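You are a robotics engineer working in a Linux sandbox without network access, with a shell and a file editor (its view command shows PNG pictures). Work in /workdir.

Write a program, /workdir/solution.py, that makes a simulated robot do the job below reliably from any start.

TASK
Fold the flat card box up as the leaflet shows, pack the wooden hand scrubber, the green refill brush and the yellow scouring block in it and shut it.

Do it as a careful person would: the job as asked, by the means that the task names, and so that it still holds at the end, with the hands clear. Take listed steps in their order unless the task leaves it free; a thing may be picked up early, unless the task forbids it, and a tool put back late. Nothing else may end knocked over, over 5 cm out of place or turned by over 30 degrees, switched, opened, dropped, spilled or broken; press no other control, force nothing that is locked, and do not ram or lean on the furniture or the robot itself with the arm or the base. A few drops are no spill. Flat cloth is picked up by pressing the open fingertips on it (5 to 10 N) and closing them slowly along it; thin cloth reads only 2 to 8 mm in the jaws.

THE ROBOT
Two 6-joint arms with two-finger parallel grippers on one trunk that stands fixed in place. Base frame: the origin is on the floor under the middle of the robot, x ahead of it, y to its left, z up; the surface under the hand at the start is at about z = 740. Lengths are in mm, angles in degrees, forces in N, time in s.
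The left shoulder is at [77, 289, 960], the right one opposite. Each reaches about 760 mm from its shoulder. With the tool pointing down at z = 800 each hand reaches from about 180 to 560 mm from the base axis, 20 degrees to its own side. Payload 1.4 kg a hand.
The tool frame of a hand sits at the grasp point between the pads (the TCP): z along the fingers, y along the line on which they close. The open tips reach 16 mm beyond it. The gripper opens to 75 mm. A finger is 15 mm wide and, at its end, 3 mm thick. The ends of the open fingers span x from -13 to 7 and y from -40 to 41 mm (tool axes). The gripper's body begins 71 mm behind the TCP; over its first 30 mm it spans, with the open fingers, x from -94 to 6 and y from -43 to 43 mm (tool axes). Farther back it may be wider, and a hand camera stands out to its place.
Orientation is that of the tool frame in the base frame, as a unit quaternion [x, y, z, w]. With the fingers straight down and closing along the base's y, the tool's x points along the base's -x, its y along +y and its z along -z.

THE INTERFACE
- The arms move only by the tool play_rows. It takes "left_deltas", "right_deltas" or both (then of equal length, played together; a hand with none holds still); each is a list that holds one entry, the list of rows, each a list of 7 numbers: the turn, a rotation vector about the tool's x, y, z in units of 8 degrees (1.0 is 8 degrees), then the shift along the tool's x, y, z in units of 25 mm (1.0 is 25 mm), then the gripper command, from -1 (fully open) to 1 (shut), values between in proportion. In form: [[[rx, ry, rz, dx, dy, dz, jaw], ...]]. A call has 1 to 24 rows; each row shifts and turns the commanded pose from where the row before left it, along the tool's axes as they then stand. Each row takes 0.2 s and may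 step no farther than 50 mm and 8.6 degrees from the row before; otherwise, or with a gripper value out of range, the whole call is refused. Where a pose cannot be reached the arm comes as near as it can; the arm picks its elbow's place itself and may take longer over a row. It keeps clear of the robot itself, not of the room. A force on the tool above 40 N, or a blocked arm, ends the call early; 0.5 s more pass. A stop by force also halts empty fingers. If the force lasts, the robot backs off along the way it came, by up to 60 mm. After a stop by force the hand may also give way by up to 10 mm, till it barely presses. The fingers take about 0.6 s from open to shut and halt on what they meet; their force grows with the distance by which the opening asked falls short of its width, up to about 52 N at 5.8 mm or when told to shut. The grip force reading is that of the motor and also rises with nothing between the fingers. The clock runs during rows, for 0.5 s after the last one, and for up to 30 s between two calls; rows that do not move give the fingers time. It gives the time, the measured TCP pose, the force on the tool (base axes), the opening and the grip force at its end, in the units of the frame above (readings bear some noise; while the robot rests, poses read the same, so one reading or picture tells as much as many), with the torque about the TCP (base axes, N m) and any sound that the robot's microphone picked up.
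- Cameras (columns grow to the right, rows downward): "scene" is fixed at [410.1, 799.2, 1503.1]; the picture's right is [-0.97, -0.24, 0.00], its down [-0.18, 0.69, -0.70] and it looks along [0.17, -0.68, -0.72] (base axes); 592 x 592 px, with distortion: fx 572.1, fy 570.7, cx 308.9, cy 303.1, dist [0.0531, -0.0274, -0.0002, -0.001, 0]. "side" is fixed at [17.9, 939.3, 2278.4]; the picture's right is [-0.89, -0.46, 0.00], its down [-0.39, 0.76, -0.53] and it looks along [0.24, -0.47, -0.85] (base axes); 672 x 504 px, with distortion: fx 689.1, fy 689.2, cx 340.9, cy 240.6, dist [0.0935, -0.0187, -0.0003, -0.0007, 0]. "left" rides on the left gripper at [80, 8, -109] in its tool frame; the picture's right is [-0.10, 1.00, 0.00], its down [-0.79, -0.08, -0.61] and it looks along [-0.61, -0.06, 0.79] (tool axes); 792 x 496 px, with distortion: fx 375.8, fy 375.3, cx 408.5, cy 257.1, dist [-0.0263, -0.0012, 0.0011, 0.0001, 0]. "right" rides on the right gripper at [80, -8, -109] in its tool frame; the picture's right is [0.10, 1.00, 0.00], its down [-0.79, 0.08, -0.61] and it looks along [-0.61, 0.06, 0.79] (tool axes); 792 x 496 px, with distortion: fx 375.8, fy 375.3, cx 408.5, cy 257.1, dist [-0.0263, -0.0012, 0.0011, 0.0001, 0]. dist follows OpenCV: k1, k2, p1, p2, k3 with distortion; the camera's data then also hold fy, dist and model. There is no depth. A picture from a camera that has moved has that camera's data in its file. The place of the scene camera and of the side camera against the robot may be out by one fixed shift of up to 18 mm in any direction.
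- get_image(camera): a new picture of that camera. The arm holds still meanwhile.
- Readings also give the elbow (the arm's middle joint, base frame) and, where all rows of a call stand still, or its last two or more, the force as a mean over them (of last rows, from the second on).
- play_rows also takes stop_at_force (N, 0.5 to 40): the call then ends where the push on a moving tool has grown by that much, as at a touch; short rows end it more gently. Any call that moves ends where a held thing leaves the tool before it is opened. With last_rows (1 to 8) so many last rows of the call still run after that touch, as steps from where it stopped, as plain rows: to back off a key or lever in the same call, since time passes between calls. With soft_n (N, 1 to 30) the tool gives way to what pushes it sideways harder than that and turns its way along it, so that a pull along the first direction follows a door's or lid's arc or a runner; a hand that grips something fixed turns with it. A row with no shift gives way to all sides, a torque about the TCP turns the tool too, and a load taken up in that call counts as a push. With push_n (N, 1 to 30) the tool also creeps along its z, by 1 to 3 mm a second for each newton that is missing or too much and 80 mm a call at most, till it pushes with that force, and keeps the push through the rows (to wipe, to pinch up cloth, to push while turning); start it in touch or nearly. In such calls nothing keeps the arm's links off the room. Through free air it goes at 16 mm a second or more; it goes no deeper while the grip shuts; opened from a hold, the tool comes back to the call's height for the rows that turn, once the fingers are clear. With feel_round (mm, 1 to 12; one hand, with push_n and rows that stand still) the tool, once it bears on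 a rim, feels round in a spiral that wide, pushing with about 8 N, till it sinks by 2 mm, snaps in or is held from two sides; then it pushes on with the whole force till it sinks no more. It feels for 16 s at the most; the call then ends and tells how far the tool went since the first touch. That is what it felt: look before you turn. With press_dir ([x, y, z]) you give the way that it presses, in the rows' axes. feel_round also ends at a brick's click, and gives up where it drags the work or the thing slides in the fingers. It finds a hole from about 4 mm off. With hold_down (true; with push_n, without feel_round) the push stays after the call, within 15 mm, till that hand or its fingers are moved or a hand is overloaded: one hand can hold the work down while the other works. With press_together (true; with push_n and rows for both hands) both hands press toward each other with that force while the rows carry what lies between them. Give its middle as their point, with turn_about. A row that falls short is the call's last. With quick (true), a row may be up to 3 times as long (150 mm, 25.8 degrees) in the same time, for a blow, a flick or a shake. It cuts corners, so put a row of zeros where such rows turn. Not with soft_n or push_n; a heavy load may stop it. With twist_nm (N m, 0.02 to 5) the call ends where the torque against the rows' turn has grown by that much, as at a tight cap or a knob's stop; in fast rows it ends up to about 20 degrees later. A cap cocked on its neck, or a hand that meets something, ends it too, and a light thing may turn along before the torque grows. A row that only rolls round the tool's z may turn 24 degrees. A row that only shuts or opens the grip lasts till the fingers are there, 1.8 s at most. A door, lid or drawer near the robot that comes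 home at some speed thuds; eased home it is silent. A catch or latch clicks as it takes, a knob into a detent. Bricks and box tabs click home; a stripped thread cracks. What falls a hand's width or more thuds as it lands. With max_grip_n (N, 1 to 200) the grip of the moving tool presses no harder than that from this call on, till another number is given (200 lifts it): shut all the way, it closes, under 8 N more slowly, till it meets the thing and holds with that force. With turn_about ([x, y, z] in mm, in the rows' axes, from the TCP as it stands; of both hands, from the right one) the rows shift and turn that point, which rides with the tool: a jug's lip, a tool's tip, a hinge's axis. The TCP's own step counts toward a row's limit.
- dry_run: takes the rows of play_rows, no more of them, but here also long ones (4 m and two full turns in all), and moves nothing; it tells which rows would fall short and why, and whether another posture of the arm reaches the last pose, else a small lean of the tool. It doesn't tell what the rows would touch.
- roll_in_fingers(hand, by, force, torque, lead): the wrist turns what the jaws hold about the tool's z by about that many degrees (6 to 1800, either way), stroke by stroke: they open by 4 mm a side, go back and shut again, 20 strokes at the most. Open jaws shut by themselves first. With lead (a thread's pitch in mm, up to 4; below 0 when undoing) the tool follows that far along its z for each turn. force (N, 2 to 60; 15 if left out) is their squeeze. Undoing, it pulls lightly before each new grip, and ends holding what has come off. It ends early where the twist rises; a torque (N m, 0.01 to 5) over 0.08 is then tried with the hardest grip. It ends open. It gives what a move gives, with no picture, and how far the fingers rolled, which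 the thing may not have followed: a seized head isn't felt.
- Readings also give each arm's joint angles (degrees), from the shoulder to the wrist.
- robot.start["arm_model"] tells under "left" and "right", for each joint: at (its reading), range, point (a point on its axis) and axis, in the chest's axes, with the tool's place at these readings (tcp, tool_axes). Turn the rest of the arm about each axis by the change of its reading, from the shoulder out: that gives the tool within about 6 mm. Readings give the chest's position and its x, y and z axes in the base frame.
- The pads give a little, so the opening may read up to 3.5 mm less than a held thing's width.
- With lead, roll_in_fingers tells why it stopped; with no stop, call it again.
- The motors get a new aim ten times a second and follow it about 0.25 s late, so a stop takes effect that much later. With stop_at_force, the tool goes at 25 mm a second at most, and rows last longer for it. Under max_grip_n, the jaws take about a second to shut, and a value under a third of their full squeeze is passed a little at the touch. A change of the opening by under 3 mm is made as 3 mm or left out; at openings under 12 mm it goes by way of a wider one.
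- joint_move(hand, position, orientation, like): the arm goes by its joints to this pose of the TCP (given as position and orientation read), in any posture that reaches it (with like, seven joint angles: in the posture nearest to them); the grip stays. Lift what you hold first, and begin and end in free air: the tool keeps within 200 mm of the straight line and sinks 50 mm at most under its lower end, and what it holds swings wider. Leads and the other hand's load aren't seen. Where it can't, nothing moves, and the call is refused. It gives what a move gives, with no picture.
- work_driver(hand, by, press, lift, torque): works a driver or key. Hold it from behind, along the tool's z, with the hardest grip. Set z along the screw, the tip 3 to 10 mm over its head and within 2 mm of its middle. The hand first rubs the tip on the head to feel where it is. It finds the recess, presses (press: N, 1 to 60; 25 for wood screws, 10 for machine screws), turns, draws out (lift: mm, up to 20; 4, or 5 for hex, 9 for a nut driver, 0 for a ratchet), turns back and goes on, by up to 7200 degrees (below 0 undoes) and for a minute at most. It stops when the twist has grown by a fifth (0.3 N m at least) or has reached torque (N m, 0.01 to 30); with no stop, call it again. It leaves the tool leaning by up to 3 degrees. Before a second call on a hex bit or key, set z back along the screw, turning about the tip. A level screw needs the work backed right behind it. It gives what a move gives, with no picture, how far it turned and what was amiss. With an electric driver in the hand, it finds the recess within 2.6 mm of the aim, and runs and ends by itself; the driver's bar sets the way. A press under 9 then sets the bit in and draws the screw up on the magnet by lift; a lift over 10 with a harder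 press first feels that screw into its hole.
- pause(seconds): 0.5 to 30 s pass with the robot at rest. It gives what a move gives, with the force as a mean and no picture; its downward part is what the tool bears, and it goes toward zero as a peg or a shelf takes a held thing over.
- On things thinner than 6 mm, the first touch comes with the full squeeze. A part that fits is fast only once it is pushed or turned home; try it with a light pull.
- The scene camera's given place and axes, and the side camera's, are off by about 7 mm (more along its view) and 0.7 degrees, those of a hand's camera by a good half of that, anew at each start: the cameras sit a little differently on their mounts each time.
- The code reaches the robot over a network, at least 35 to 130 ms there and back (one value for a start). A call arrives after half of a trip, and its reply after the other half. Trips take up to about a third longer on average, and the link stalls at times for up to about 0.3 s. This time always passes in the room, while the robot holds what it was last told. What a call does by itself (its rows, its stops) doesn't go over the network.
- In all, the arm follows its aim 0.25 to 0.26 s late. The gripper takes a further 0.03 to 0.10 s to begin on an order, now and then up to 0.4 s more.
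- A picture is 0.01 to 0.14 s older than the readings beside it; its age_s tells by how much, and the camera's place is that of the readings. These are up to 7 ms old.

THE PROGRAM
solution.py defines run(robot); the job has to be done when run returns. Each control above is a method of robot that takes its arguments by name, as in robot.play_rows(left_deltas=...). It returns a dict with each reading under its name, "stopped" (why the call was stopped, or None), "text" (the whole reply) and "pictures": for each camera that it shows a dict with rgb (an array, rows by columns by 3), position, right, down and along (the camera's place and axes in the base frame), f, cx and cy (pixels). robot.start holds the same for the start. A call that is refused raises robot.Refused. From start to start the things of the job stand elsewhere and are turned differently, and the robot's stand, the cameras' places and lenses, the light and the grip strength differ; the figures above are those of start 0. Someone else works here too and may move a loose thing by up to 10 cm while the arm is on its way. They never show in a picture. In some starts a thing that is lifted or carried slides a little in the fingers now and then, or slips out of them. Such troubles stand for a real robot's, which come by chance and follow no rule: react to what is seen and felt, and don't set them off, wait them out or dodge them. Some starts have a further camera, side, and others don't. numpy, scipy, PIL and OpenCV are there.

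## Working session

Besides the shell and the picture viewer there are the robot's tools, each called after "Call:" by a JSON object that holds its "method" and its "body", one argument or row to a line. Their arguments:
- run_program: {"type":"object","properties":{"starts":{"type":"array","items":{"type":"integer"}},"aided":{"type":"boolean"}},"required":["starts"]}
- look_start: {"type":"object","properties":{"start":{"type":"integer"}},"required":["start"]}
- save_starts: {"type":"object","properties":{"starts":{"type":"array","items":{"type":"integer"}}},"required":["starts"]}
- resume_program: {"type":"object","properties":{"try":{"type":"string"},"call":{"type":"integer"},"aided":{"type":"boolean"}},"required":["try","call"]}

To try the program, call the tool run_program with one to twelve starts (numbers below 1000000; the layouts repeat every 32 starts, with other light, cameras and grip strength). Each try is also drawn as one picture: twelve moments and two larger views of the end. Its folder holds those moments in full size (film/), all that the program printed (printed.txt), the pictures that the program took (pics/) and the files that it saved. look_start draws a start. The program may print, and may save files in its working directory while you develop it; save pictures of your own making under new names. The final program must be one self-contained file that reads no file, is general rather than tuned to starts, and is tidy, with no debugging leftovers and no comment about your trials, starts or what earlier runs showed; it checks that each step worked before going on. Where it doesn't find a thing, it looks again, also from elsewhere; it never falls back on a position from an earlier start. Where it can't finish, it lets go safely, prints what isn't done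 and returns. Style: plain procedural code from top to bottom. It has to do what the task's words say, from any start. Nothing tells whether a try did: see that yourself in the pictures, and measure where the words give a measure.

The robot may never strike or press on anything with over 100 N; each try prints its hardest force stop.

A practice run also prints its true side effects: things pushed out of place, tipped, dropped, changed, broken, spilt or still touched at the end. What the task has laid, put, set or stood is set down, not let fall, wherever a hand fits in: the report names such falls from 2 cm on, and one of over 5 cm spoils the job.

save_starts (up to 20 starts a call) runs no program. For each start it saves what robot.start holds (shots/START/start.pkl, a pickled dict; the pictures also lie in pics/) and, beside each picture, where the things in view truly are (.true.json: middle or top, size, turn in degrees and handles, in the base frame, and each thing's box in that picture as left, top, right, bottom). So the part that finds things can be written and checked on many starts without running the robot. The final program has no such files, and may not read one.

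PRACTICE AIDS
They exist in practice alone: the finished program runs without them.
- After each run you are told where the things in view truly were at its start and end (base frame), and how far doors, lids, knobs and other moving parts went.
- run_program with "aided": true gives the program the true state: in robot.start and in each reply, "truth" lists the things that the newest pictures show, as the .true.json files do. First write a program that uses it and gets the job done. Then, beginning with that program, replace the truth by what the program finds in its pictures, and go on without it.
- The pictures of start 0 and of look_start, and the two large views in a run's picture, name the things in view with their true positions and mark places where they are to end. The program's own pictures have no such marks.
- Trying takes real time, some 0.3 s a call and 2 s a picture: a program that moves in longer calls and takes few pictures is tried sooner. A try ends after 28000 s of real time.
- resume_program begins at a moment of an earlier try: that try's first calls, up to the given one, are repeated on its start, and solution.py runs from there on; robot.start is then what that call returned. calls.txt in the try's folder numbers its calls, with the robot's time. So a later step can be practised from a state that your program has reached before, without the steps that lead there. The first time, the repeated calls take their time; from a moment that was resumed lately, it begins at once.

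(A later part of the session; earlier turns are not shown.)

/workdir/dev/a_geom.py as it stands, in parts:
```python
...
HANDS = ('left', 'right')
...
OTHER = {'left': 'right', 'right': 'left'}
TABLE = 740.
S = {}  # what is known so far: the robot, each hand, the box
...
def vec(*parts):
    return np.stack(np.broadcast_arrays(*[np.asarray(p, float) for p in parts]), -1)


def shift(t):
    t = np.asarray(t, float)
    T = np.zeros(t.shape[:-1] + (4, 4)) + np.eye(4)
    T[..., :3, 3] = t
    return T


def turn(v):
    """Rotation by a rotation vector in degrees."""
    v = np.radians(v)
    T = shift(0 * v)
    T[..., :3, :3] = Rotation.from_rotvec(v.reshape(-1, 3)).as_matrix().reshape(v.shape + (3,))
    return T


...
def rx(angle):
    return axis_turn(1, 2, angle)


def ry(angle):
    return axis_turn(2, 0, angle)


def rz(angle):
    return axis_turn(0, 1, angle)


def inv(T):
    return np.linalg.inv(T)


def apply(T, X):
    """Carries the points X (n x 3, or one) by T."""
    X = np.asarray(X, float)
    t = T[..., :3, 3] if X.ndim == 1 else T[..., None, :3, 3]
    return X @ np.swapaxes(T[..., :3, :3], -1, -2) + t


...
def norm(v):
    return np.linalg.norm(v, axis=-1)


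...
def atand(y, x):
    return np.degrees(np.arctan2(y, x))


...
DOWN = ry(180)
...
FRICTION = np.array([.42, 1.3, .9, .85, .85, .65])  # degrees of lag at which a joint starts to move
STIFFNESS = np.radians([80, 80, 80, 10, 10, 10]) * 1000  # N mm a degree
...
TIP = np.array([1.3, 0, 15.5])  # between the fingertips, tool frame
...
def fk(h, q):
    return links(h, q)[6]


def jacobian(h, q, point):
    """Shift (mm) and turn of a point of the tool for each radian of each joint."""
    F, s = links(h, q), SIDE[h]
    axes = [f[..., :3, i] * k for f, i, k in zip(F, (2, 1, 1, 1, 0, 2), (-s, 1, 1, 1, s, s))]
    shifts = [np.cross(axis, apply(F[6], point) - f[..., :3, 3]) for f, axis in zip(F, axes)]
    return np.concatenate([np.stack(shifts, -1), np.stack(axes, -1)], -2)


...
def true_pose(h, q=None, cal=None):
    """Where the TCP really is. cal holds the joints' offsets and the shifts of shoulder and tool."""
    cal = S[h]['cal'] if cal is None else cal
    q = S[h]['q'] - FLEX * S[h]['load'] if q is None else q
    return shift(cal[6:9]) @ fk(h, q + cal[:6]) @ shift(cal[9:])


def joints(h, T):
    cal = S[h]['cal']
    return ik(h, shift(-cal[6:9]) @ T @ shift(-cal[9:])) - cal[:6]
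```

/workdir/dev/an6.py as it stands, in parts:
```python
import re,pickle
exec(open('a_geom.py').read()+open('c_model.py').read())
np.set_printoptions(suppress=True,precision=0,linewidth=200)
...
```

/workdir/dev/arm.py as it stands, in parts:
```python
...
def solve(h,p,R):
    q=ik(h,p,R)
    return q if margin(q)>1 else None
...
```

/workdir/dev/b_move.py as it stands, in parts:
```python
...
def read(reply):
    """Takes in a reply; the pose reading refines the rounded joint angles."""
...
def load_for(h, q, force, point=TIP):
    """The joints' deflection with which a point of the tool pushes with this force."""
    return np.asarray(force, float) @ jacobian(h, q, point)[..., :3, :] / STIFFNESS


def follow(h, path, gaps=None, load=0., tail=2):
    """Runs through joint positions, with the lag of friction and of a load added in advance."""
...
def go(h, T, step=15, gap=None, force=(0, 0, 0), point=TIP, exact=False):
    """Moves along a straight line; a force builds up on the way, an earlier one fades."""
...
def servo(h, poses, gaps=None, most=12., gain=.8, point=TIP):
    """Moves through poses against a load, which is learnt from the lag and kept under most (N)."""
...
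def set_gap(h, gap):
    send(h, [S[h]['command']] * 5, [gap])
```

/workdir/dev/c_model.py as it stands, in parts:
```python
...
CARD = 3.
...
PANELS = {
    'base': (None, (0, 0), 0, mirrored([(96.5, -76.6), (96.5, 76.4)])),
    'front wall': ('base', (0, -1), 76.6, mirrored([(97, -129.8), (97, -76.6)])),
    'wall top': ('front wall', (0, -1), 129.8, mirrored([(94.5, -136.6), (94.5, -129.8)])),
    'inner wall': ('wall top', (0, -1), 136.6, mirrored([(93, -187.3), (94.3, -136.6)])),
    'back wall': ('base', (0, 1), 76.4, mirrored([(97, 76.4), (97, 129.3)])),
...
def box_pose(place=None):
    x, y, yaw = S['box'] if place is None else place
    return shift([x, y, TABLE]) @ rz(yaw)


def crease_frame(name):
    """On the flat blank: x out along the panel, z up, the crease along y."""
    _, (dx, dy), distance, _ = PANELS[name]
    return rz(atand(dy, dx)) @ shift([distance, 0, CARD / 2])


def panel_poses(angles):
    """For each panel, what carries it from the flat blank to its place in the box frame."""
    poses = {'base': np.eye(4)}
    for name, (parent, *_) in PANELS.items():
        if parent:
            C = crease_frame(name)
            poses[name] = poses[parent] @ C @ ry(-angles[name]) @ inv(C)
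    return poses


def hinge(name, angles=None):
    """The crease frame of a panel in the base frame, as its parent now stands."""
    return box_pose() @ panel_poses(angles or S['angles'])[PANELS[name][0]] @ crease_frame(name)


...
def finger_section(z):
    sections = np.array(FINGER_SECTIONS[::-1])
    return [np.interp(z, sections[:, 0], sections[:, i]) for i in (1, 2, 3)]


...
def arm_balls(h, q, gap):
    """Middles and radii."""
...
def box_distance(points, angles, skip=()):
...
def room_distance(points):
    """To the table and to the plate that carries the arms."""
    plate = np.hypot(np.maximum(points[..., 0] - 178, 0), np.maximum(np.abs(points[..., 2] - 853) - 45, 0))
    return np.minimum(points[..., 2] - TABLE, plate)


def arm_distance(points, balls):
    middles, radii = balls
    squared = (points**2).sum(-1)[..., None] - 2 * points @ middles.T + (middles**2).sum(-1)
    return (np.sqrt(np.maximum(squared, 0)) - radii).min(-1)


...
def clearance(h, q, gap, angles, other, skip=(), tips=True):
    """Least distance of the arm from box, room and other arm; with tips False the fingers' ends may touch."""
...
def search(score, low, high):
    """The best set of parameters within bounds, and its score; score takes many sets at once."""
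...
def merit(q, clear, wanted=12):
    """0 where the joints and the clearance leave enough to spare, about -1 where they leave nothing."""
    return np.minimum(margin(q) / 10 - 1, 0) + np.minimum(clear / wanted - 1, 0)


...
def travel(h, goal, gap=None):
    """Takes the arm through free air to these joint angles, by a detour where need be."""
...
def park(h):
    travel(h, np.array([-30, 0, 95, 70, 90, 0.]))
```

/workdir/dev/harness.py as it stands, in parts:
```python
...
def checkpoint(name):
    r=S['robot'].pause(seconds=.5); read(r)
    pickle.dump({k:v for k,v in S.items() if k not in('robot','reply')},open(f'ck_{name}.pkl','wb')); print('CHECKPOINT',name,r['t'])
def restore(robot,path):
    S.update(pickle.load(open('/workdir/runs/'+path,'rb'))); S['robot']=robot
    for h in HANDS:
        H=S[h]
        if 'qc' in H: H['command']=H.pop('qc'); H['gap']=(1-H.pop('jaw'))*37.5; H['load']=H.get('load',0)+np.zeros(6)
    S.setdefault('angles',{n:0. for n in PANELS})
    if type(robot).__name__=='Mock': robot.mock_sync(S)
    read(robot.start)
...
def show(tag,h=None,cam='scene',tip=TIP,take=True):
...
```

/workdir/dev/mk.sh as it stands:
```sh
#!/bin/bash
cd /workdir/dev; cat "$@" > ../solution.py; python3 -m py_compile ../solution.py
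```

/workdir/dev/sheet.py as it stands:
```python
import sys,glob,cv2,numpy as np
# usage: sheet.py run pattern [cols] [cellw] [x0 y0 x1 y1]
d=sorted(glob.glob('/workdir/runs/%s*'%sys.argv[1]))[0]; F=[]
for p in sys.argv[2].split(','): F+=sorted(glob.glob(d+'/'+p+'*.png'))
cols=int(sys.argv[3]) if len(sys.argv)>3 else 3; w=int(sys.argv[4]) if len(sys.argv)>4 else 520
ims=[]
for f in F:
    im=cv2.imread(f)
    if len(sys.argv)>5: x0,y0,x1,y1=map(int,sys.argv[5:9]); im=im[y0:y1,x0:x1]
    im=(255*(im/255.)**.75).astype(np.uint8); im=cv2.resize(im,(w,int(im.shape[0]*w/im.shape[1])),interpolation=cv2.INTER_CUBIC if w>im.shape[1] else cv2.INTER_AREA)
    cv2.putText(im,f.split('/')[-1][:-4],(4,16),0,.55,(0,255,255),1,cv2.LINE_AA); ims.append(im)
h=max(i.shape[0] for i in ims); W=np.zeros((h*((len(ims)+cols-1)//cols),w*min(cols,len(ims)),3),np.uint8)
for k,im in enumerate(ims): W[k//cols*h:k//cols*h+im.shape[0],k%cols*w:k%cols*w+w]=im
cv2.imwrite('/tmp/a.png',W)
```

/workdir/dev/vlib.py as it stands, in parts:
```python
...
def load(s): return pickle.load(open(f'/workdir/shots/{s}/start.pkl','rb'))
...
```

Call:
{"method": "resume_program", "body": {
  "try": "019_start12",
  "call": 127,
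  "aided": true
}}

```text
start 12: the program ran to its end; ended at 421 s after 124 calls; force stops 0; side effects: none; picture: runs/022_start12/film.png
truly, at the start (base frame, mm): flat card box middle [370.0, 119.0, 741.0], turned -96.0 degrees; wooden hand scrubber middle [410.0, -338.0, 754.0], turned 14.0 degrees; flat card box inside top [372.0, 119.0, 743.0], turned -96.0 degrees; green refill brush middle [397.0, -254.0, 754.0], turned -170.0 degrees; yellow scouring block middle [379.0, -171.0, 754.0], turned 7.0 degrees; flat card box right front ear middle [255.0, 7.0, 741.0], turned to -0.0 degrees (shut 90.0, open 0.0); flat card box front wall middle [267.0, 130.0, 741.0], turned to -0.0 degrees (shut 90.0, open 0.0); flat card box right side middle [357.0, -3.0, 741.0], turned to 0.0 degrees (shut 90.0, open 0.0); flat card box wall top middle [237.0, 133.0, 741.0], turned to -0.0 degrees (shut 90.0, open 0.0); flat card box inner wall middle [208.0, 136.0, 741.0], turned to -0.0 degrees (shut 90.0, open 0.0); flat card box right back ear middle [459.0, -14.0, 741.0], turned to 0.0 degrees (shut 90.0, open 0.0); grey order tray middle [395.0, -254.0, 746.0], turned 10.0 degrees; flat card box left front ear middle [281.0, 252.0, 741.0], turned to -0.0 degrees (shut 90.0, open 0.0); flat card box back wall middle [473.0, 108.0, 741.0], turned to -0.0 degrees (shut 90.0, open 0.0); flat card box left side middle [383.0, 242.0, 741.0], turned to 0.0 degrees (shut 90.0, open 0.0); flat card box left back ear middle [485.0, 231.0, 741.0], turned to 0.0 degrees (shut 90.0, open 0.0)
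truly, at the end (base frame, mm): flat card box middle [387.0, 121.0, 742.0], turned -101.0 degrees; wooden hand scrubber middle [410.0, -338.0, 754.0], turned 14.0 degrees; flat card box inside top [389.0, 120.0, 743.0], turned -101.0 degrees; green refill brush middle [397.0, -254.0, 754.0], turned -170.0 degrees; yellow scouring block middle [379.0, -171.0, 754.0], turned 7.0 degrees; flat card box left front ear middle [308.0, 234.0, 771.0], turned to 25.2 degrees (shut 90.0, open 0.0); grey order tray middle [395.0, -254.0, 746.0], turned 10.0 degrees; flat card box left side middle [408.0, 226.0, 766.0], turned to 66.1 degrees (shut 90.0, open 0.0); tea towel middle [591.0, 582.0, 760.0], its own corners [[704.0, 507.0, 769.0], [704.0, 656.0, 745.0], [490.0, 656.0, 745.0], [482.0, 511.0, 764.0]], 25% lying open; flat card box left back ear middle [509.0, 206.0, 765.0], turned to -1.2 degrees (shut 90.0, open 0.0); white towel tub middle [593.0, 580.0, 765.0], turned -90.0 degrees; flat card box wall top middle [256.0, 147.0, 742.0], turned to 0.1 degrees (shut 90.0, open 0.0); flat card box inner wall middle [227.0, 153.0, 742.0], turned to -0.0 degrees (shut 90.0, open 0.0); flat card box front wall middle [286.0, 141.0, 742.0], turned to 0.0 degrees (shut 90.0, open 0.0)
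truly, parts that move: flat card box right front ear turns from 90 (shut) to 0 (open) degrees: -0 at the start, -0.3 to -0 on the way, -0.3 at the end; flat card box front wall turns from 90 (shut) to 0 (open) degrees: -0 at the start, -0 to 1.1 on the way, 0 at the end; flat card box right side turns from 90 (shut) to 0 (open) degrees: 0 at the start, 0 to 80.8 on the way, 64.6 at the end; flat card box wall top turns from 90 (shut) to 0 (open) degrees: -0 at the start, -0 to 0.1 on the way, 0.1 at the end; flat card box inner wall turns from 90 (shut) to 0 (open) degrees: -0 at the start, -0 to -0 on the way, -0 at the end; flat card box right back ear turns from 90 (shut) to 0 (open) degrees: 0 at the start, -0.3 to 154.5 on the way, 83 at the end; flat card box left front ear turns from 90 (shut) to 0 (open) degrees: -0 at the start, -2.4 to 84.9 on the way, 25.2 at the end; flat card box back wall turns from 90 (shut) to 0 (open) degrees: -0 at the start, -1.5 to -0 on the way, 0 at the end
== right back ear [28.  2. 38. -6.] -0.0
ear 11 box [372, 120, 742] -95.0 t0 LS=78 RS=76 LF=-1 RB=3 tip [ 96.8 119.1   7.3] F [-1.8  5.2 -1.8]
ear 47 box [372, 120, 742] -95.0 t0 LS=78 RS=76 LF=-1 RB=43 tip [ 69.7 110.7  16.2] F [ 2.1  0.1 -2.3]
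ear 83 box [372, 120, 742] -95.0 t0 LS=78 RS=80 LF=-1 RB=89 tip [52.  85.2 24.5] F [ 0.2 -0.5  2.7]
ear 119 box [372, 120, 742] -95.0 t0 LS=78 RS=78 LF=-1 RB=121 tip [54.6 56.7 23.2] F [ 5.1 -3.7  1.2]
ear 149 box [372, 120, 742] -95.0 t0 LS=78 RS=64 LF=-1 RB=154 tip [70.3 31.3 15. ] F [-4.2  4.8 -1.2]
done box [372, 120, 742] -95.0 t0 LS=78 RS=65 LF=-1 RB=83 tip [61.  92.7 82.9] F [-0.6 -0.9 -1.8]
at 60 box [373, 120, 742] -95.0 t0 LS=60 RS=65 LF=-1 LB=-1 RB=83 tip [-116.5   -1.1   33.7] F [-0.1 -1.6 -0.8]
rest box [373, 120, 741] -95.0 t0 LS=62 RS=65 LF=-1 LB=-1 RB=83 tip [-107.    -1.    37.4] F [-1.   3.9 -0.9]
at 92 box [372, 121, 742] -95.0 t0 LS=92 RS=65 LF=-1 LB=-1 RB=83 tip [-96.5  -0.1  39.3] F [-0.9  2.1 -3.7]
rest box [372, 121, 741] -95.0 t0 LS=78 RS=65 LF=-1 LB=-1 RB=83 tip [-109.7   -0.8   36. ] F [0.3 0.6 1.9]
at 45 box [373, 121, 741] -95.0 t0 LS=45 RS=65 LF=-1 LB=-1 RB=83 tip [-125.3   -3.6   27.7] F [-3.8  1.6 -0.2]
rest box [373, 121, 741] -95.0 t0 LS=62 RS=65 LF=-1 LB=-1 RB=83 MOVED tip [-103.9    0.    37.9] F [-0.6  3.1 -1.6]
at 92 box [373, 121, 742] -95.0 t0 LS=92 RS=65 LF=-1 LB=-1 RB=83 tip [-94.2  -0.2  38.3] F [-1.6 -0.6 -4.9]
rest box [373, 121, 741] -95.0 t0 LS=78 RS=65 LF=-1 LB=-1 RB=83 tip [-107.4    0.    36.1] F [0.2 0.6 1.8]
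at 120 box [373, 121, 741] -95.0 t0 LS=120 RS=65 LF=-1 LB=-1 RB=83 tip [-76.5  -0.6  36.6] F [0.1 1.5 3.8]
rest box [373, 121, 741] -95.0 t0 LS=78 RS=65 LF=-1 LB=-1 RB=83 tip [-106.3   -0.4   36.6] F [ 0.9 -0.3  0.6]
== left front ear [ 29.   2. -24.  -7.] -0.01
ear 11 box [373, 122, 741] -95.0 t0 LS=78 RS=65 LF=13 LB=-1 RB=83 tip [ -96.4 -117.2   12.4] F [ 0.2 -1.9  0.6]
ear 47 box [373, 122, 741] -95.0 t0 LS=77 RS=65 LF=44 LB=-1 RB=83 tip [ -68.5 -111.3   16.9] F [-1.1  2.  -2.6]
ear 83 box [373, 122, 741] -95.0 t0 LS=90 RS=65 LF=61 LB=-1 RB=83 tip [ -53.  -102.8   18.8] F [-1. -5. -2.]
ear 119 box [387, 119, 741] -101.0 t0 LS=92 RS=65 LF=85 LB=-1 RB=83 tip [-64.7 -73.4  21.2] F [-1.7 -8.9  1.4]
ear 149 box [388, 119, 741] -101.0 t0 LS=78 RS=65 LF=73 LB=-1 RB=83 tip [-66.9 -28.2  15.9] F [-0.1  0.5  2. ]
done box [388, 119, 741] -101.0 t0 LS=66 RS=65 LF=25 LB=-1 RB=83 MOVED tip [ -46.5 -116.2   88.4] F [ 1.3 -1.1 -2.6]
```

```bash
cd /workdir/dev
cp d_fold.py d_fold_old.py; cat > d_fold.py <<'E'

# ---------------------------------------------------------------- planning a stroke

UP = np.array([0, 0, 1.])


def leaning(P):
    """Tool orientations from rows of (lean toward x, lean toward y, roll): where the wrist goes."""
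    return turn(vec(-P[..., 1], P[..., 0], 0)) @ rz(P[..., 2]) @ DOWN


def backed(T, distance):
    return T @ shift([0, 0, -distance])


def with_angles(changes):
    return {**S['angles'], **changes}


def face(name, angles, radius, along=0., off=0.):
    """A point of the base frame at a distance off from the outer face of a panel."""
    T = hinge(name, angles) @ ry(-np.asarray(angles[name], float))
    return apply(T @ shift(vec(radius, along, -CARD / 2 - np.asarray(off, float))), np.zeros(3))


def plan_stroke(h, poses, gaps, states, low, high, cost, skip=()):
    """The best parameters of a stroke. poses(P) gives the tool's pose at each of the box's states."""
    def score(P):
        q = joints(h, poses(P[:, None]))
        total = -cost(P) - 3 * (np.abs(np.diff(q, axis=1)).max((1, 2)) > 100)
        clear = [clearance(h, q[:, i], gap, angles, None, skip, False) for i, (gap, angles) in enumerate(zip(gaps, states))]
        return total + merit(q, np.transpose(clear), 5).min(1)

    return search(score, low, high)


def swept_balls(h, poses, gap, force=(0, 0, 0)):
    """The room that an arm takes in these poses, and where it is commanded to be to push with this force."""
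    q = joints(h, poses).reshape(-1, 6)
    middles, radii = arm_balls(h, np.vstack([q, q + load_for(h, q, force)]), gap)
    return middles.reshape(-1, 3), np.tile(radii, len(middles))


def join(*balls):
    return [np.concatenate(b) for b in zip(*balls)]


def lies_flat(name, angles):
    return name == 'base' or abs(angles[name]) < 5 and lies_flat(PANELS[name][0], angles)


def plan_hold(h, other, states, low, high, aim=(0, 0)):
    """A pose in which the shut fingertips press the card down, clear of the other arm and of the panels."""
    def poses(P):
        return box_pose() @ shift(vec(P[..., 3], P[..., 4], CARD)) @ leaning(P) @ shift(-TIP)

    def score(P):
        T = poses(P)
        q = joints(h, T)
        clear = np.min([clearance(h, q, 0, angles, None, tips=False) for angles in states]
                       + [box_distance(apply(T, TIP), angles, [n for n in PANELS if lies_flat(n, angles)]) - 6
                          for angles in states], 0)
        middles, radii = arm_balls(h, np.array([q, q + load_for(h, q, -20 * UP)]), 0)
        apart = (arm_distance(middles, other) - radii).min((0, 2))
        return (merit(q, np.minimum(clear, apart / 2)) + merit(joints(h, backed(T, 70)), 99)
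                + np.minimum(apart / 60 - 1, 0) / 3 - (norm(P[:, :2]) / 100)**2 - (norm(P[:, 3:] - aim) / 300)**2)

    best, value = search(score, (-50, -50, -180, *low), (50, 50, 180, *high))
    print('hold', h, best.round(), round(value, 2))
    return poses(best), value


def hold(h, T, force=20):
    travel(h, joints(h, backed(T, 70)), 0)
    go(h, backed(T, 6), exact=True)
    go(h, T, step=2, force=-force * UP)
    S[h]['holds'] = T


def let_go(h):
    T = S[h].pop('holds')
    go(h, shift(4 * UP) @ T, step=2)
    go(h, backed(T, 70))


def ease_off(h, poses, gaps=None):
    follow(h, joints(h, poses), gaps, np.linspace(S[h]['load'], 0, len(poses) + 1)[1:])


def pusher(name, points, tilt, lean, flip, reach):
    """Poses in which the jaws close across a panel's crease and a fingertip is at the points. The wrist tilts
    outward and leans along the crease; reach is the fingertip's distance outward from the middle of the jaws."""
    out, sign = hinge(name)[:3, 0], np.where(flip > 0, 1, -1)
    R = rz(atand(out[1], out[0])) @ ry(tilt) @ rx(lean) @ rz(-90 * sign) @ DOWN
    return shift(points) @ R @ shift(-TIP - vec(0, sign * reach, 0))


def pry(h, name, poses, push):
    """Raises a flat panel: the outer finger bears on its edge and takes it along by friction."""
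    out = hinge(name)[:3, 0]
    finger = TIP + [0, 37.5 * np.sign(out @ poses[0][:3, 1]), 0]
    travel(h, joints(h, shift(4 * out + 45 * UP) @ poses[0]), 75)
    go(h, shift(4 * out + 5 * UP) @ poses[0], exact=True)
    go(h, shift(4 * out - 2 * UP) @ poses[0])
    go(h, shift(-UP) @ poses[0], force=-push * out, point=finger)
    q = joints(h, poses[1:])
    follow(h, q, load=load_for(h, q, -push * out, finger))
    return finger


def finger_points(gap):
    points = []
    for z in np.arange(15.5, -45, -2):
        x0, x1, thick = finger_section(z)
        points += [(x, s * y, z) for x in np.linspace(x0, x1, 4) for y in (gap / 2, gap / 2 + thick) for s in (1, -1)]
    return np.array(points)


def pushed_angle(name, T, points):
    """The angle to which these points of the tool, at pose T, push a panel from its outer face."""
    X = apply(inv(hinge(name)) @ T, points)
    r = np.hypot(X[:, 0], X[:, 2])
    outline = apply(inv(crease_frame(name)), np.c_[PANELS[name][3], np.zeros(len(PANELS[name][3]))])
    contour = outline[:, :2].astype(np.float32)
    on = [cv2.pointPolygonTest(contour, (float(a), float(b)), False) >= 0 for a, b in zip(r, X[:, 1])]
    angles = (atand(X[:, 2], X[:, 0]) + 90) % 360 - 90 + atand(CARD / 2, r)
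    return angles[on].max() if any(on) else 0


# ---------------------------------------------------------------- the sides

def side_gap(a):
    return np.interp(a, [70, 110], [75, 33])


def side_poses(name, P, a):
    """The parameters: tilt while prying, tilt at the end, lean, which finger, place along the crease."""
    radius = np.interp(a, [42, 70, 150], [53.5, 42, 42])
    tilt = P[..., 0] + (P[..., 1] - P[..., 0]) * np.clip((a - 70) / 60, 0, 1)
    points = face(name, with_angles({name: a}), radius, P[..., 4], np.interp(a, [70, 150], [0, 1.5]))
    return pusher(name, points, tilt, P[..., 2], P[..., 3], side_gap(a) / 2)


def plan_side(h, name, tilt=5):
    a = np.array([0, 42, 75, 110, 150.])
    states = [with_angles({name: v}) for v in a]
    P, value = plan_stroke(h, lambda P: side_poses(name, P, a), side_gap(a), states, (tilt, 5, -30, -1, -25), (tilt, 40, 30, 1, 25),
                           lambda P: ((P[:, 1] - 30) / 70)**2 + (P[:, 2] / 70)**2 + (P[:, 4] / 100)**2)
    poses, out = side_poses(name, P, a), hinge(name)[:3, 0]
    work = join(swept_balls(h, poses[:3], 75, -12 * out), swept_balls(h, poses[3:], 33, -5 * out - 6 * UP))
    T, held = plan_hold(OTHER[h], work, states[::2], (-75, -55), (75, 55))
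    print(name, h, P.round(), round(value, 2))
    return value + held, h, P, T


def fold_side(h, name, P, goal):
    finger = pry(h, name, side_poses(name, P, np.r_[0, np.arange(3, 43, 4)]), 12)
    show('pried', h, h, finger, take=False)
    a = np.arange(46, 111, 8.)
    q = joints(h, side_poses(name, P, a))
    follow(h, q, side_gap(a), load_for(h, q, -np.interp(a, [42, 70], [12, 4])[:, None] * hinge(name)[:3, 0], finger))
    finger = TIP + [0, np.sign(finger[1]) * 16.5, 0]
    show('up', h, h, finger, take=False)
    points = finger_points(33)
    points = points[points[:, 1] * finger[1] > 0]
    aim = 110
    for _ in range(12):
        step = min(goal - aim, 10)
        force = servo(h, side_poses(name, P, aim + step * np.array([.33, .67, 1])), most=14, point=finger)
        aim += step
        got = pushed_angle(name, true_pose(h), points)
        print(' [%.0f %.0f %.0fN]' % (aim, got, force), end='')
        if got > goal - 1.5:
            break
    show('over', h, h, finger, take=False)
    ease_off(h, side_poses(name, P, np.linspace(aim, 75, 9)))
    set_gap(h, 60)
    go(h, shift(50 * UP) @ true_pose(h))
    S['angles'][name] = 85


# ---------------------------------------------------------------- the ears

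def ear_poses(name, P, a):
    """The shut fingertips go round low down, so that the side is not pushed over instead.
    The parameters: outward lean at the start and at the end, lean along the side, roll."""
    side = PANELS[name][0]
    out = hinge(side)[:3, 0]
    low = apply(inv(crease_frame(name)), apply(crease_frame(side), [6, 0, 0]))[1]
    points = face(name, with_angles({name: a}), 47, low, 4)
    points[..., 2] = TABLE + 8
    lean = P[..., 0] + (P[..., 1] - P[..., 0]) * np.clip((a - 70) / 70, 0, 1)
    return shift(points) @ rz(atand(out[1], out[0])) @ rx(P[..., 2]) @ ry(lean) @ rz(P[..., 3]) @ DOWN @ shift(-TIP)


def plan_ear(h, name):
    a = np.array([-25, 30, 90, 155.])
    states = [with_angles({name: max(v - 8, -13) if v < 0 else v + 8 + v / 6}) for v in a]
    P, value = plan_stroke(h, lambda P: ear_poses(name, P, a), [0] * 4, states, (20, -20, -30, -180), (45, 30, 30, 180),
                           lambda P: ((P[:, 0] - 32) / 50)**2 + ((P[:, 1] + 5) / 60)**2 + (P[:, 2] / 60)**2)
    normals = face(name, with_angles({name: a}), 0, 0, -1) - face(name, with_angles({name: a}), 0)
    work = swept_balls(h, ear_poses(name, P, a), 0, 4 * normals[:, None])
    T, held = plan_hold(OTHER[h], work, states, (-70, -120), (70, 160))
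    print(name, h, P.round(), round(value, 2))
    return value + held, h, P, T


def fold_ear(h, name, P, goal):
    a = np.linspace(S['angles'][name] - 20, goal, 31)
    path = ear_poses(name, P, a)
    travel(h, joints(h, shift(70 * UP) @ path[0]), 0)
    go(h, path[0], exact=True)
    for i in range(1, 31, 5):
        servo(h, path[i:i + 5], most=6)
    show('over', h, h, take=False)
    ease_off(h, ear_poses(name, P, np.linspace(goal, 60, 14)))
    go(h, shift(70 * UP) @ true_pose(h))
    S['angles'][name] = 83


# ---------------------------------------------------------------- moving the box by a wall

def pinch_poses(name, angles, place, P):
    """The fingers on both faces of a standing wall. The parameters: place along it, lean along it, which way round."""
    wall = box_pose(place) @ panel_poses(angles)[name] @ crease_frame(name)
    return wall @ shift(vec(32, P[..., 0], 0)) @ rz(P[..., 1] - 90) @ rx(90) @ rz(180 * (P[..., 2] > 0)) @ shift(-TIP)


def carry(places, walls):
    """Slides the box through these places."""
    plans = []
    for h in HANDS:
        for name in walls:
            def score(P):
                q = np.stack([joints(h, pinch_poses(name, S['angles'], place, P)) for place in places[::3] + places[-1:]])
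                clear = clearance(h, q[0], 30, S['angles'], None, [name], False)
                middles, radii = arm_balls(h, q, 3)
                clear = np.minimum(clear, (room_distance(middles) - radii).min((0, 2)))
                return (merit(q, clear).min(0) - 3 * (np.abs(np.diff(q, axis=0)).max((0, 2)) > 100)
                        - (P[:, 0] / 150)**2 - (P[:, 1] / 70)**2)
            plans.append((*search(score, (-50, -35, -1), (50, 35, 1)), h, name))
    P, value, h, name = max(plans, key=lambda plan: plan[1])
    print('carry', h, name, P.round(), round(value, 2))
    path = np.array([pinch_poses(name, S['angles'], place, P) for place in places])
    travel(h, joints(h, backed(path[0], 55)), 40)
    go(h, path[0], exact=True)
    set_gap(h, 0)
    print('gap', S['reply'][h + '_finger_gap'])
    follow(h, joints(h, shift(2 * UP) @ path))
    go(h, path[-1], exact=True)
    S['box'] = np.array(places[-1])
    set_gap(h, 30)
    go(h, backed(path[-1], 55))
    park(h)
E
cat > e13.py <<'E'

def step(plan, act, name, goal, hands=HANDS, **k):
    _, h, P, T = max((plan(h, name, **k) for h in hands), key=lambda p: p[0])
    print('==', name, h, round(_, 2))
    hold(OTHER[h], T); act(h, name, P, goal); show('done', h, h)
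    park(h); let_go(OTHER[h]); park(OTHER[h])

def run(robot):
    restore(robot, '009_start12/ck_cal.pkl')
    for h, tilt in zip(HANDS, (15, 25)):
        step(plan_side, fold_side, h + ' side', 150, [h], tilt=tilt)
        if S['angles'][h + ' side'] < 60: step(plan_side, fold_side, h + ' side', 150, [h], tilt=5)
    carry(list(np.linspace(S['box'], [425, 140, -75], 12)), ['left side', 'right side']); show('carried'); checkpoint('sides')
    for h in HANDS:
        for e in (' front ear', ' back ear'): step(plan_ear, fold_ear, h + e, 157, [h])
    show('ears'); checkpoint('ears')
E
python3 - <<'E'
s=open('b_move.py').read()
s=s.replace("    return np.asarray(force, float) @ jacobian(h, q, point)[..., :3, :] / STIFFNESS","    return (np.asarray(force, float)[..., None] * jacobian(h, q, point)[..., :3, :]).sum(-2) / STIFFNESS")
open('b_move.py','w').write(s)
s=open('d_fold.py').read()
s=s.replace("4 * normals[:, None]","4 * normals")
open('d_fold.py','w').write(s)
s=open('c_model.py').read()
s=s.replace("poses[name] = poses[parent] @ C @ ry(-angles[name]) @ inv(C)","poses[name] = poses[parent] @ C @ ry(-np.asarray(angles[name], float)) @ inv(C)")
open('c_model.py','w').write(s)
E
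./mk.sh a_geom.py b_move.py c_model.py d_fold.py harness.py e13.py; time python3 mock.py 12 | cut -c1-200
```

```text
hold right [16. -1. 59. 66. 26.] -0.08
left side left [15. 30. -0.  1. -0.] -0.0
== left side left -0.08
pried box [370, 119, 741] -96.0 t0  tip [-79.4  -4.8  42.3] F [ 0.1  0.2 -0.4]
up box [370, 119, 741] -96.0 t0  tip [-65.7  -1.4  47.2] F [ 0.1  0.2 -0.4]
 [120 122 1N] [130 129 0N] [140 138 0N] [150 148 0N] [150 148 0N] [150 148 0N] [150 148 0N] [150 148 0N] [150 148 0N] [150 148 0N] [150 148 0N] [150 148 0N]over box [370, 119, 741] -96.0 t0  tip [-61.
done box [370, 119, 741] -96.0 t0  tip [-75.4   0.  101.4] F [ 0.1  0.2 -0.4]
hold left [-11.   6.  84. -52.  53.] -0.13
right side right [25. 30. -0. -1.  0.] -0.0
== right side right -0.13
pried box [370, 119, 741] -96.0 t0  tip [67.8 15.1 71.5] F [ 0.3 -0.5 -0.2]
up box [370, 119, 741] -96.0 t0  tip [60.6  4.9 55.5] F [ 0.3 -0.5 -0.2]
 [120 123 1N] [130 129 2N] [140 139 1N] [150 148 0N] [150 148 0N] [150 148 0N] [150 148 0N] [150 148 1N] [150 148 0N] [150 148 0N] [150 148 0N] [150 148 0N]over box [370, 119, 741] -96.0 t0  tip [61.9
done box [370, 119, 741] -96.0 t0  tip [ 77.5   0.2 106.6] F [ 0.3 -0.5 -0.2]
carry left left side [ 0. -0.  1.] -0.0
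gap 0.0
carried box [370, 119, 741] -96.0 t0 
CHECKPOINT sides 0.0
hold right [  25.  -22. -130.   54. -120.] -0.34
left front ear left [ 35.  -8.  -1. 152.] -0.01
== left front ear left -0.34
over box [370, 119, 741] -96.0 t0  tip [-73.2 -31.5   9.1] F [ 0.1  0.2 -0.4]
done box [370, 119, 741] -96.0 t0  tip [ -59.2 -101.5   78. ] F [ 0.1  0.2 -0.4]
hold right [   9.  -12. -137.   24.  -66.] -0.08
left back ear left [  32.   -4.   -0. -124.] -0.0
== left back ear left -0.08
over box [370, 119, 741] -96.0 t0  tip [-73.7  32.1   8. ] F [ 0.1  0.2 -0.4]
done box [370, 119, 741] -96.0 t0  tip [-59.2 101.5  78. ] F [ 0.1  0.2 -0.4]
hold left [ -5.   5. 178. -16. 108.] -0.14
right front ear right [  37.   -4.    6. -154.] -0.02
== right front ear right -0.16
over box [370, 119, 741] -96.0 t0  tip [ 73.3 -31.4   9.8] F [ 0.1 -0.5 -0.2]
done box [370, 119, 741] -96.0 t0  tip [  59.2 -101.5   78. ] F [ 0.1 -0.5 -0.2]
hold left [-27.  -4.  80. -61. 106.] -0.24
right back ear right [ 31. -13.  30. 160.] -2.04
== right back ear right -2.28
MOCK: limit right [ 55.  85.  23.  57. 119. -33.]
MOCK: limit right [ 55.  90.  16.  64. 121. -32.]
MOCK: limit right [ 55.  86.  19.  60. 121. -31.]
MOCK: limit right [ 55.  83.  23.  56. 121. -31.]
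over box [370, 119, 741] -96.0 t0  tip [74.6 32.6  8.2] F [ 0.1 -0.5 -0.2]
MOCK: limit right [ 55.  90.  16.  63. 120. -31.]
MOCK: limit right [ 54.  85.  22.  57. 118. -33.]
done box [370, 119, 741] -96.0 t0  tip [ 59.2 101.5  78. ] F [ 0.1 -0.5 -0.2]
ears box [370, 119, 741] -96.0 t0 
CHECKPOINT ears 0.0
calls 202 rows 1628
real	0m9.580s
user	0m6.889s
sys	0m2.739s
```

```bash
cd /workdir/dev; sed -i 's/\[425, 140, -75\]/[400, 105, -95]/; s/step(plan_ear, fold_ear, h + e, 157, \[h\])/step(plan_ear, fold_ear, h + e, 157)/' e13.py; sed -i 's/np.interp(a, \[70, 150\], \[0, 1.5\])/np.interp(a, [70, 150], [0, .5])/' d_fold.py; ./mk.sh a_geom.py b_move.py c_model.py d_fold.py harness.py e13.py; python3 mock.py 12 | grep -E "^==|MOCK|calls"
```

```text
== left side left -0.08
== right side right -0.13
== left front ear left -0.15
== left back ear left -0.06
== right front ear right -0.22
== right back ear right -0.08
MOCK: limit right [41. 81. 23. 72. 91. 25.]
MOCK: limit right [41. 86. 16. 81. 92. 26.]
MOCK: limit right [41. 86. 16. 80. 93. 26.]
MOCK: limit right [41. 83. 19. 76. 91. 25.]
MOCK: limit right [40. 79. 23. 72. 89. 24.]
calls 163 rows 1484
```

Call:
{"method": "resume_program", "body": {
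  "try": "009_start12",
  "call": 28,
  "aided": true
}}

```text
start 12: the program crashed; ended at 266 s after 123 calls; force stops 1, the hardest at 44 N; side effects: order box is still touched; picture: runs/023_start12/film.png
truly, at the start (base frame, mm): flat card box middle [370.0, 119.0, 741.0], turned -96.0 degrees; wooden hand scrubber middle [410.0, -338.0, 754.0], turned 14.0 degrees; flat card box inside top [372.0, 119.0, 743.0], turned -96.0 degrees; green refill brush middle [397.0, -254.0, 754.0], turned -170.0 degrees; yellow scouring block middle [379.0, -171.0, 754.0], turned 7.0 degrees; flat card box right front ear middle [255.0, 7.0, 741.0], turned to -0.0 degrees (shut 90.0, open 0.0); flat card box front wall middle [267.0, 130.0, 741.0], turned to -0.0 degrees (shut 90.0, open 0.0); flat card box right side middle [357.0, -3.0, 741.0], turned to 0.0 degrees (shut 90.0, open 0.0); flat card box wall top middle [237.0, 133.0, 741.0], turned to -0.0 degrees (shut 90.0, open 0.0); flat card box inner wall middle [208.0, 136.0, 741.0], turned to -0.0 degrees (shut 90.0, open 0.0); flat card box right back ear middle [459.0, -14.0, 741.0], turned to 0.0 degrees (shut 90.0, open 0.0); grey order tray middle [395.0, -254.0, 746.0], turned 10.0 degrees; flat card box left front ear middle [281.0, 252.0, 741.0], turned to -0.0 degrees (shut 90.0, open 0.0); flat card box back wall middle [473.0, 108.0, 741.0], turned to -0.0 degrees (shut 90.0, open 0.0); flat card box left side middle [383.0, 242.0, 741.0], turned to 0.0 degrees (shut 90.0, open 0.0); flat card box left back ear middle [485.0, 231.0, 741.0], turned to 0.0 degrees (shut 90.0, open 0.0)
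truly, at the end (base frame, mm): flat card box middle [367.0, 118.0, 742.0], turned -95.0 degrees; wooden hand scrubber middle [410.0, -338.0, 754.0], turned 14.0 degrees; flat card box inside top [369.0, 117.0, 743.0], turned -95.0 degrees; green refill brush middle [397.0, -254.0, 754.0], turned -170.0 degrees; yellow scouring block middle [379.0, -171.0, 754.0], turned 7.0 degrees; flat card box left front ear middle [276.0, 232.0, 768.0], turned to -18.5 degrees (shut 90.0, open 0.0); flat card box front wall middle [264.0, 126.0, 742.0], turned to 0.0 degrees (shut 90.0, open 0.0); flat card box left side middle [375.0, 214.0, 768.0], turned to 88.6 degrees (shut 90.0, open 0.0); flat card box wall top middle [235.0, 129.0, 742.0], turned to -0.0 degrees (shut 90.0, open 0.0); flat card box inner wall middle [205.0, 131.0, 742.0], turned to -0.0 degrees (shut 90.0, open 0.0); flat card box left back ear middle [477.0, 215.0, 768.0], turned to -18.5 degrees (shut 90.0, open 0.0); flat card box back wall middle [470.0, 109.0, 741.0], turned to -0.0 degrees (shut 90.0, open 0.0); flat card box right front ear middle [255.0, 7.0, 754.0], turned to 0.0 degrees (shut 90.0, open 0.0); flat card box right side middle [357.0, -2.0, 755.0], turned to 29.3 degrees (shut 90.0, open 0.0); flat card box right back ear middle [459.0, -10.0, 754.0], turned to 0.1 degrees (shut 90.0, open 0.0); flat card box lid middle [568.0, 101.0, 741.0], turned to 0.0 degrees (shut 90.0, open 0.0)
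truly, parts that move: flat card box right front ear turns from 90 (shut) to 0 (open) degrees: -0 at the start, -0 to -0 on the way, 0 at the end; flat card box front wall turns from 90 (shut) to 0 (open) degrees: -0 at the start, -0 to 0.1 on the way, 0 at the end; flat card box right side turns from 90 (shut) to 0 (open) degrees: 0 at the start, 0 to 29.3 on the way, 29.3 at the end; flat card box wall top turns from 90 (shut) to 0 (open) degrees: -0 at the start, -0 to -0 on the way, -0 at the end; flat card box inner wall turns from 90 (shut) to 0 (open) degrees: -0 at the start, -0 to -0 on the way, -0 at the end; flat card box right back ear turns from 90 (shut) to 0 (open) degrees: 0 at the start, 0 to 0.1 on the way, 0.1 at the end; flat card box left front ear turns from 90 (shut) to 0 (open) degrees: -0 at the start, -40.2 to -0 on the way, -18.5 at the end; flat card box back wall turns from 90 (shut) to 0 (open) degrees: -0 at the start, -0 to -0 on the way, -0 at the end
 side left -0.1
pried box [367, 117, 742] -94.0 t0 LS=91 tip [-101.4    1.    39. ] F [-5.   0.1 -1.5]
up box [367, 117, 742] -94.0 t0 LS=108 RS=1 tip [-86.2   0.7  38.1] F [-2.8  0.3  0.3]
 [120 120 5N] [130 131 4N] [140 138 5N] [150 144 7N] [150 146 8N] [150 147 9N] [150 148 10N] [150 149 10N]over box [367, 117, 741] -94.0 t0 LS=150 RS=1 LF=-40 LB=-40 tip [-57.4  -0.2  26.5] F [-1.4 -1.  11.5]
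done box [367, 117, 741] -94.0 t0 LS=89 RS=1 LF=-18 LB=-18 tip [-77.6  -4.2  96. ] F [-1.1 -1.6 -2.1]
hold left [-17.  11.  86. -28.  52.] -0.12
right side right [25. 30. -0. -1.  0.] -0.0
== right side right -0.12
pried box [367, 118, 741] -95.0 t0 LS=89 RS=29 LF=-18 LB=-18 tip [74.5 12.7 65.9] F [ 1.2  0.9 -1.5]
up box [367, 118, 741] -95.0 t0 LS=89 RS=29 LF=-18 LB=-18 tip [61.   4.4 53. ] F [0.6 0.5 1.4]
 [120 122 1N] [130 129 1N] [140 141 6N] [150 149 7N]over box [367, 118, 741] -95.0 t0 LS=89 RS=29 LF=-18 LB=-18 tip [61.5 -0.9 24.4] F [0.4 0.5 0.4]
done box [367, 118, 741] -95.0 t0 LS=89 RS=29 LF=-18 LB=-18 tip [ 81.1   1.2 102.7] F [-1.1 -0.4 -3.2]
hold left [-23. -24.  -7. -53. -54.] -0.2
right side right [ 5. 30. -0. -1.  0.] -0.0
== right side right -0.2
STOP stopped in row 7 (left hand): the force on the tool passed its limit at 44 N (the readings are from after the stop); the commanded pose is now the measured one []
Traceback (most recent call last):
  File "solution.py", line 773, in run
    if S['angles'][h + ' side'] < 60: step(plan_side, fold_side, h + ' side', 150, [h], tilt=5)
                                      ~~~~^^^^^^^^^^^^^^^^^^^^^^^^^^^^^^^^^^^^^^^^^^^^^^^^^^^^^
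  File "solution.py", line 766, in step
    hold(OTHER[h], T); act(h, name, P, goal); show('done', h, h)
    ~~~~^^^^^^^^^^^^^
  File "solution.py", line 550, in hold
    go(h, T, step=2, force=-force * UP)
    ~~^^^^^^^^^^^^^^^^^^^^^^^^^^^^^^^^^
  File "solution.py", line 269, in go
    follow(h, path, None if gap is None else [gap], load)
    ~~~~~~^^^^^^^^^^^^^^^^^^^^^^^^^^^^^^^^^^^^^^^^^^^^^^^
  File "solution.py", line 244, in follow
    send(h, commands + commands[-1:] * tail, gaps)
    ~~~~^^^^^^^^^^^^^^^^^^^^^^^^^^^^^^^^^^^^^^^^^^
  File "solution.py", line 226, in send
    raise Setback(f'the {h} arm was held up')
<run_path>.Setback: the left arm was held up
```

```bash
cd /workdir/runs/023_start12; tail -5 calls.txt | cut -c1-300; ls; head -5 printed.txt
```

```text
147 261.1 s play_rows
148 262.1 s play_rows
149 263.1 s play_rows
150 264.9 s play_rows
151 265.7 s joint_move
calls.txt
film
film.png
pics
printed.txt
s00_pried.png
s01_up.png
s02_over.png
s03_done.png
s04_pried.png
s05_up.png
s06_over.png
s07_done.png
s08_pried.png
s09_up.png
s10_over.png
s11_done.png
solution.py
hold right [16. -1. 59. 66. 26.] -0.08
left side left [15. 30. -0.  1. -0.] -0.0
== left side left -0.08
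pried box [367, 116, 741] -94.0 t0 LS=7 tip [-84.   -7.   40.7] F [ 0.2  0.1 -3.2]
up box [367, 116, 741] -94.0 t0 LS=7 tip [-66.6  -1.8  44.6] F [1.4 0.3 2.3]
```

View /workdir/runs/023_start12/film.png

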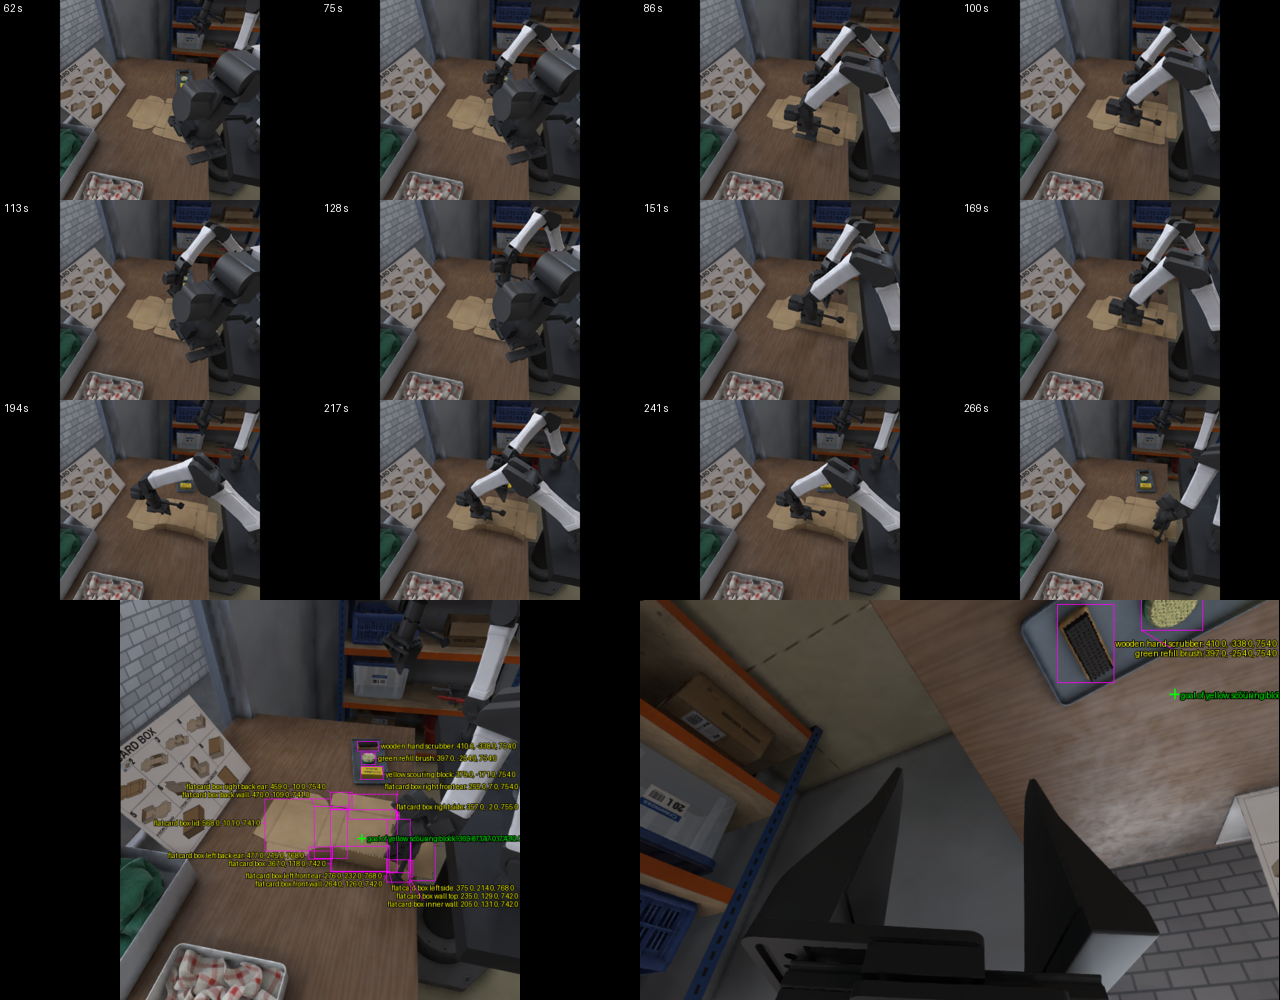

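```bash
cd /workdir/dev; sed -n 4,12p ../runs/023_start12/printed.txt | cut -c1-220; cat > an7.py <<'E'
import pickle
exec(open('a_geom.py').read()+open('b_move.py').read()+open('c_model.py').read()+open('d_fold.py').read())
np.set_printoptions(suppress=True,precision=1,linewidth=200)
S.update(pickle.load(open('../runs/009_start12/ck_cal.pkl','rb')))
for h,P in (('left',[-23,-24,-7,-53,-54.]),('left',[-17,11,86,-28,52.]),('right',[16,-1,59,66,26.])):
    P=np.array(P); T=box_pose()@shift(vec(P[3],P[4],3))@leaning(P)@shift(-TIP); q=joints(h,T); q0=joints(h,backed(T,6))
    J=jacobian(h,q,np.zeros(3)); load=load_for(h,q,-20*UP)
    print(q,load,np.linalg.solve(J.T,STIFFNESS*(1.1*load+FRICTION*np.clip((q-q0)/.15,-1,1)))[:3], apply(fk(h,q+1.1*load),TIP)-apply(fk(h,q),TIP))
E
python3 an7.py; python3 sheet.py 023 s00,s04,s08 3 600
```

```text
pried box [367, 116, 741] -94.0 t0 LS=7 tip [-84.   -7.   40.7] F [ 0.2  0.1 -3.2]
up box [367, 116, 741] -94.0 t0 LS=7 tip [-66.6  -1.8  44.6] F [1.4 0.3 2.3]
 [120 123 2N] [130 131 2N] [140 140 1N] [150 150 1N]over box [367, 116, 741] -94.0 t0 LS=7 tip [-60.9  -0.5  23.8] F [ 0.1 -2.3  0.9]
done box [367, 116, 741] -94.0 t0 LS=7 MOVED tip [-79.9   3.5 102.3] F [-0.8 -1.1 -2. ]
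hold right [ 20.   2.  48.  73. -10.] -0.1
left side left [ 5. 30. -0.  1. -0.] -0.0
== left side left -0.1
pried box [367, 117, 742] -94.0 t0 LS=91 tip [-101.4    1.    39. ] F [-5.   0.1 -1.5]
up box [367, 117, 742] -94.0 t0 LS=108 RS=1 tip [-86.2   0.7  38.1] F [-2.8  0.3  0.3]
[ 24.6  17.3 157.2 -21.5  76.5 -78.4] [ 0.   3.9  2.8 12.6 -0.1  2.1] [  6.4  -6.8 -33.4] [-97.9  44.1 -39.1]
[14.9 64.2 62.5 65.5 71.7 -0.3] [  0.    5.3   1.9 -11.1   6.4  -1.6] [ -4.4  -0.6 -26.3] [ 16.3  19.3 -68.7]
[38.5 50.4 87.4 28.7 80.5 75.8] [ 0.   6.6  3.7  5.3  8.2 -1.4] [  9.9   9.4 -25.9] [-50.5 -76.1 -77.2]
```

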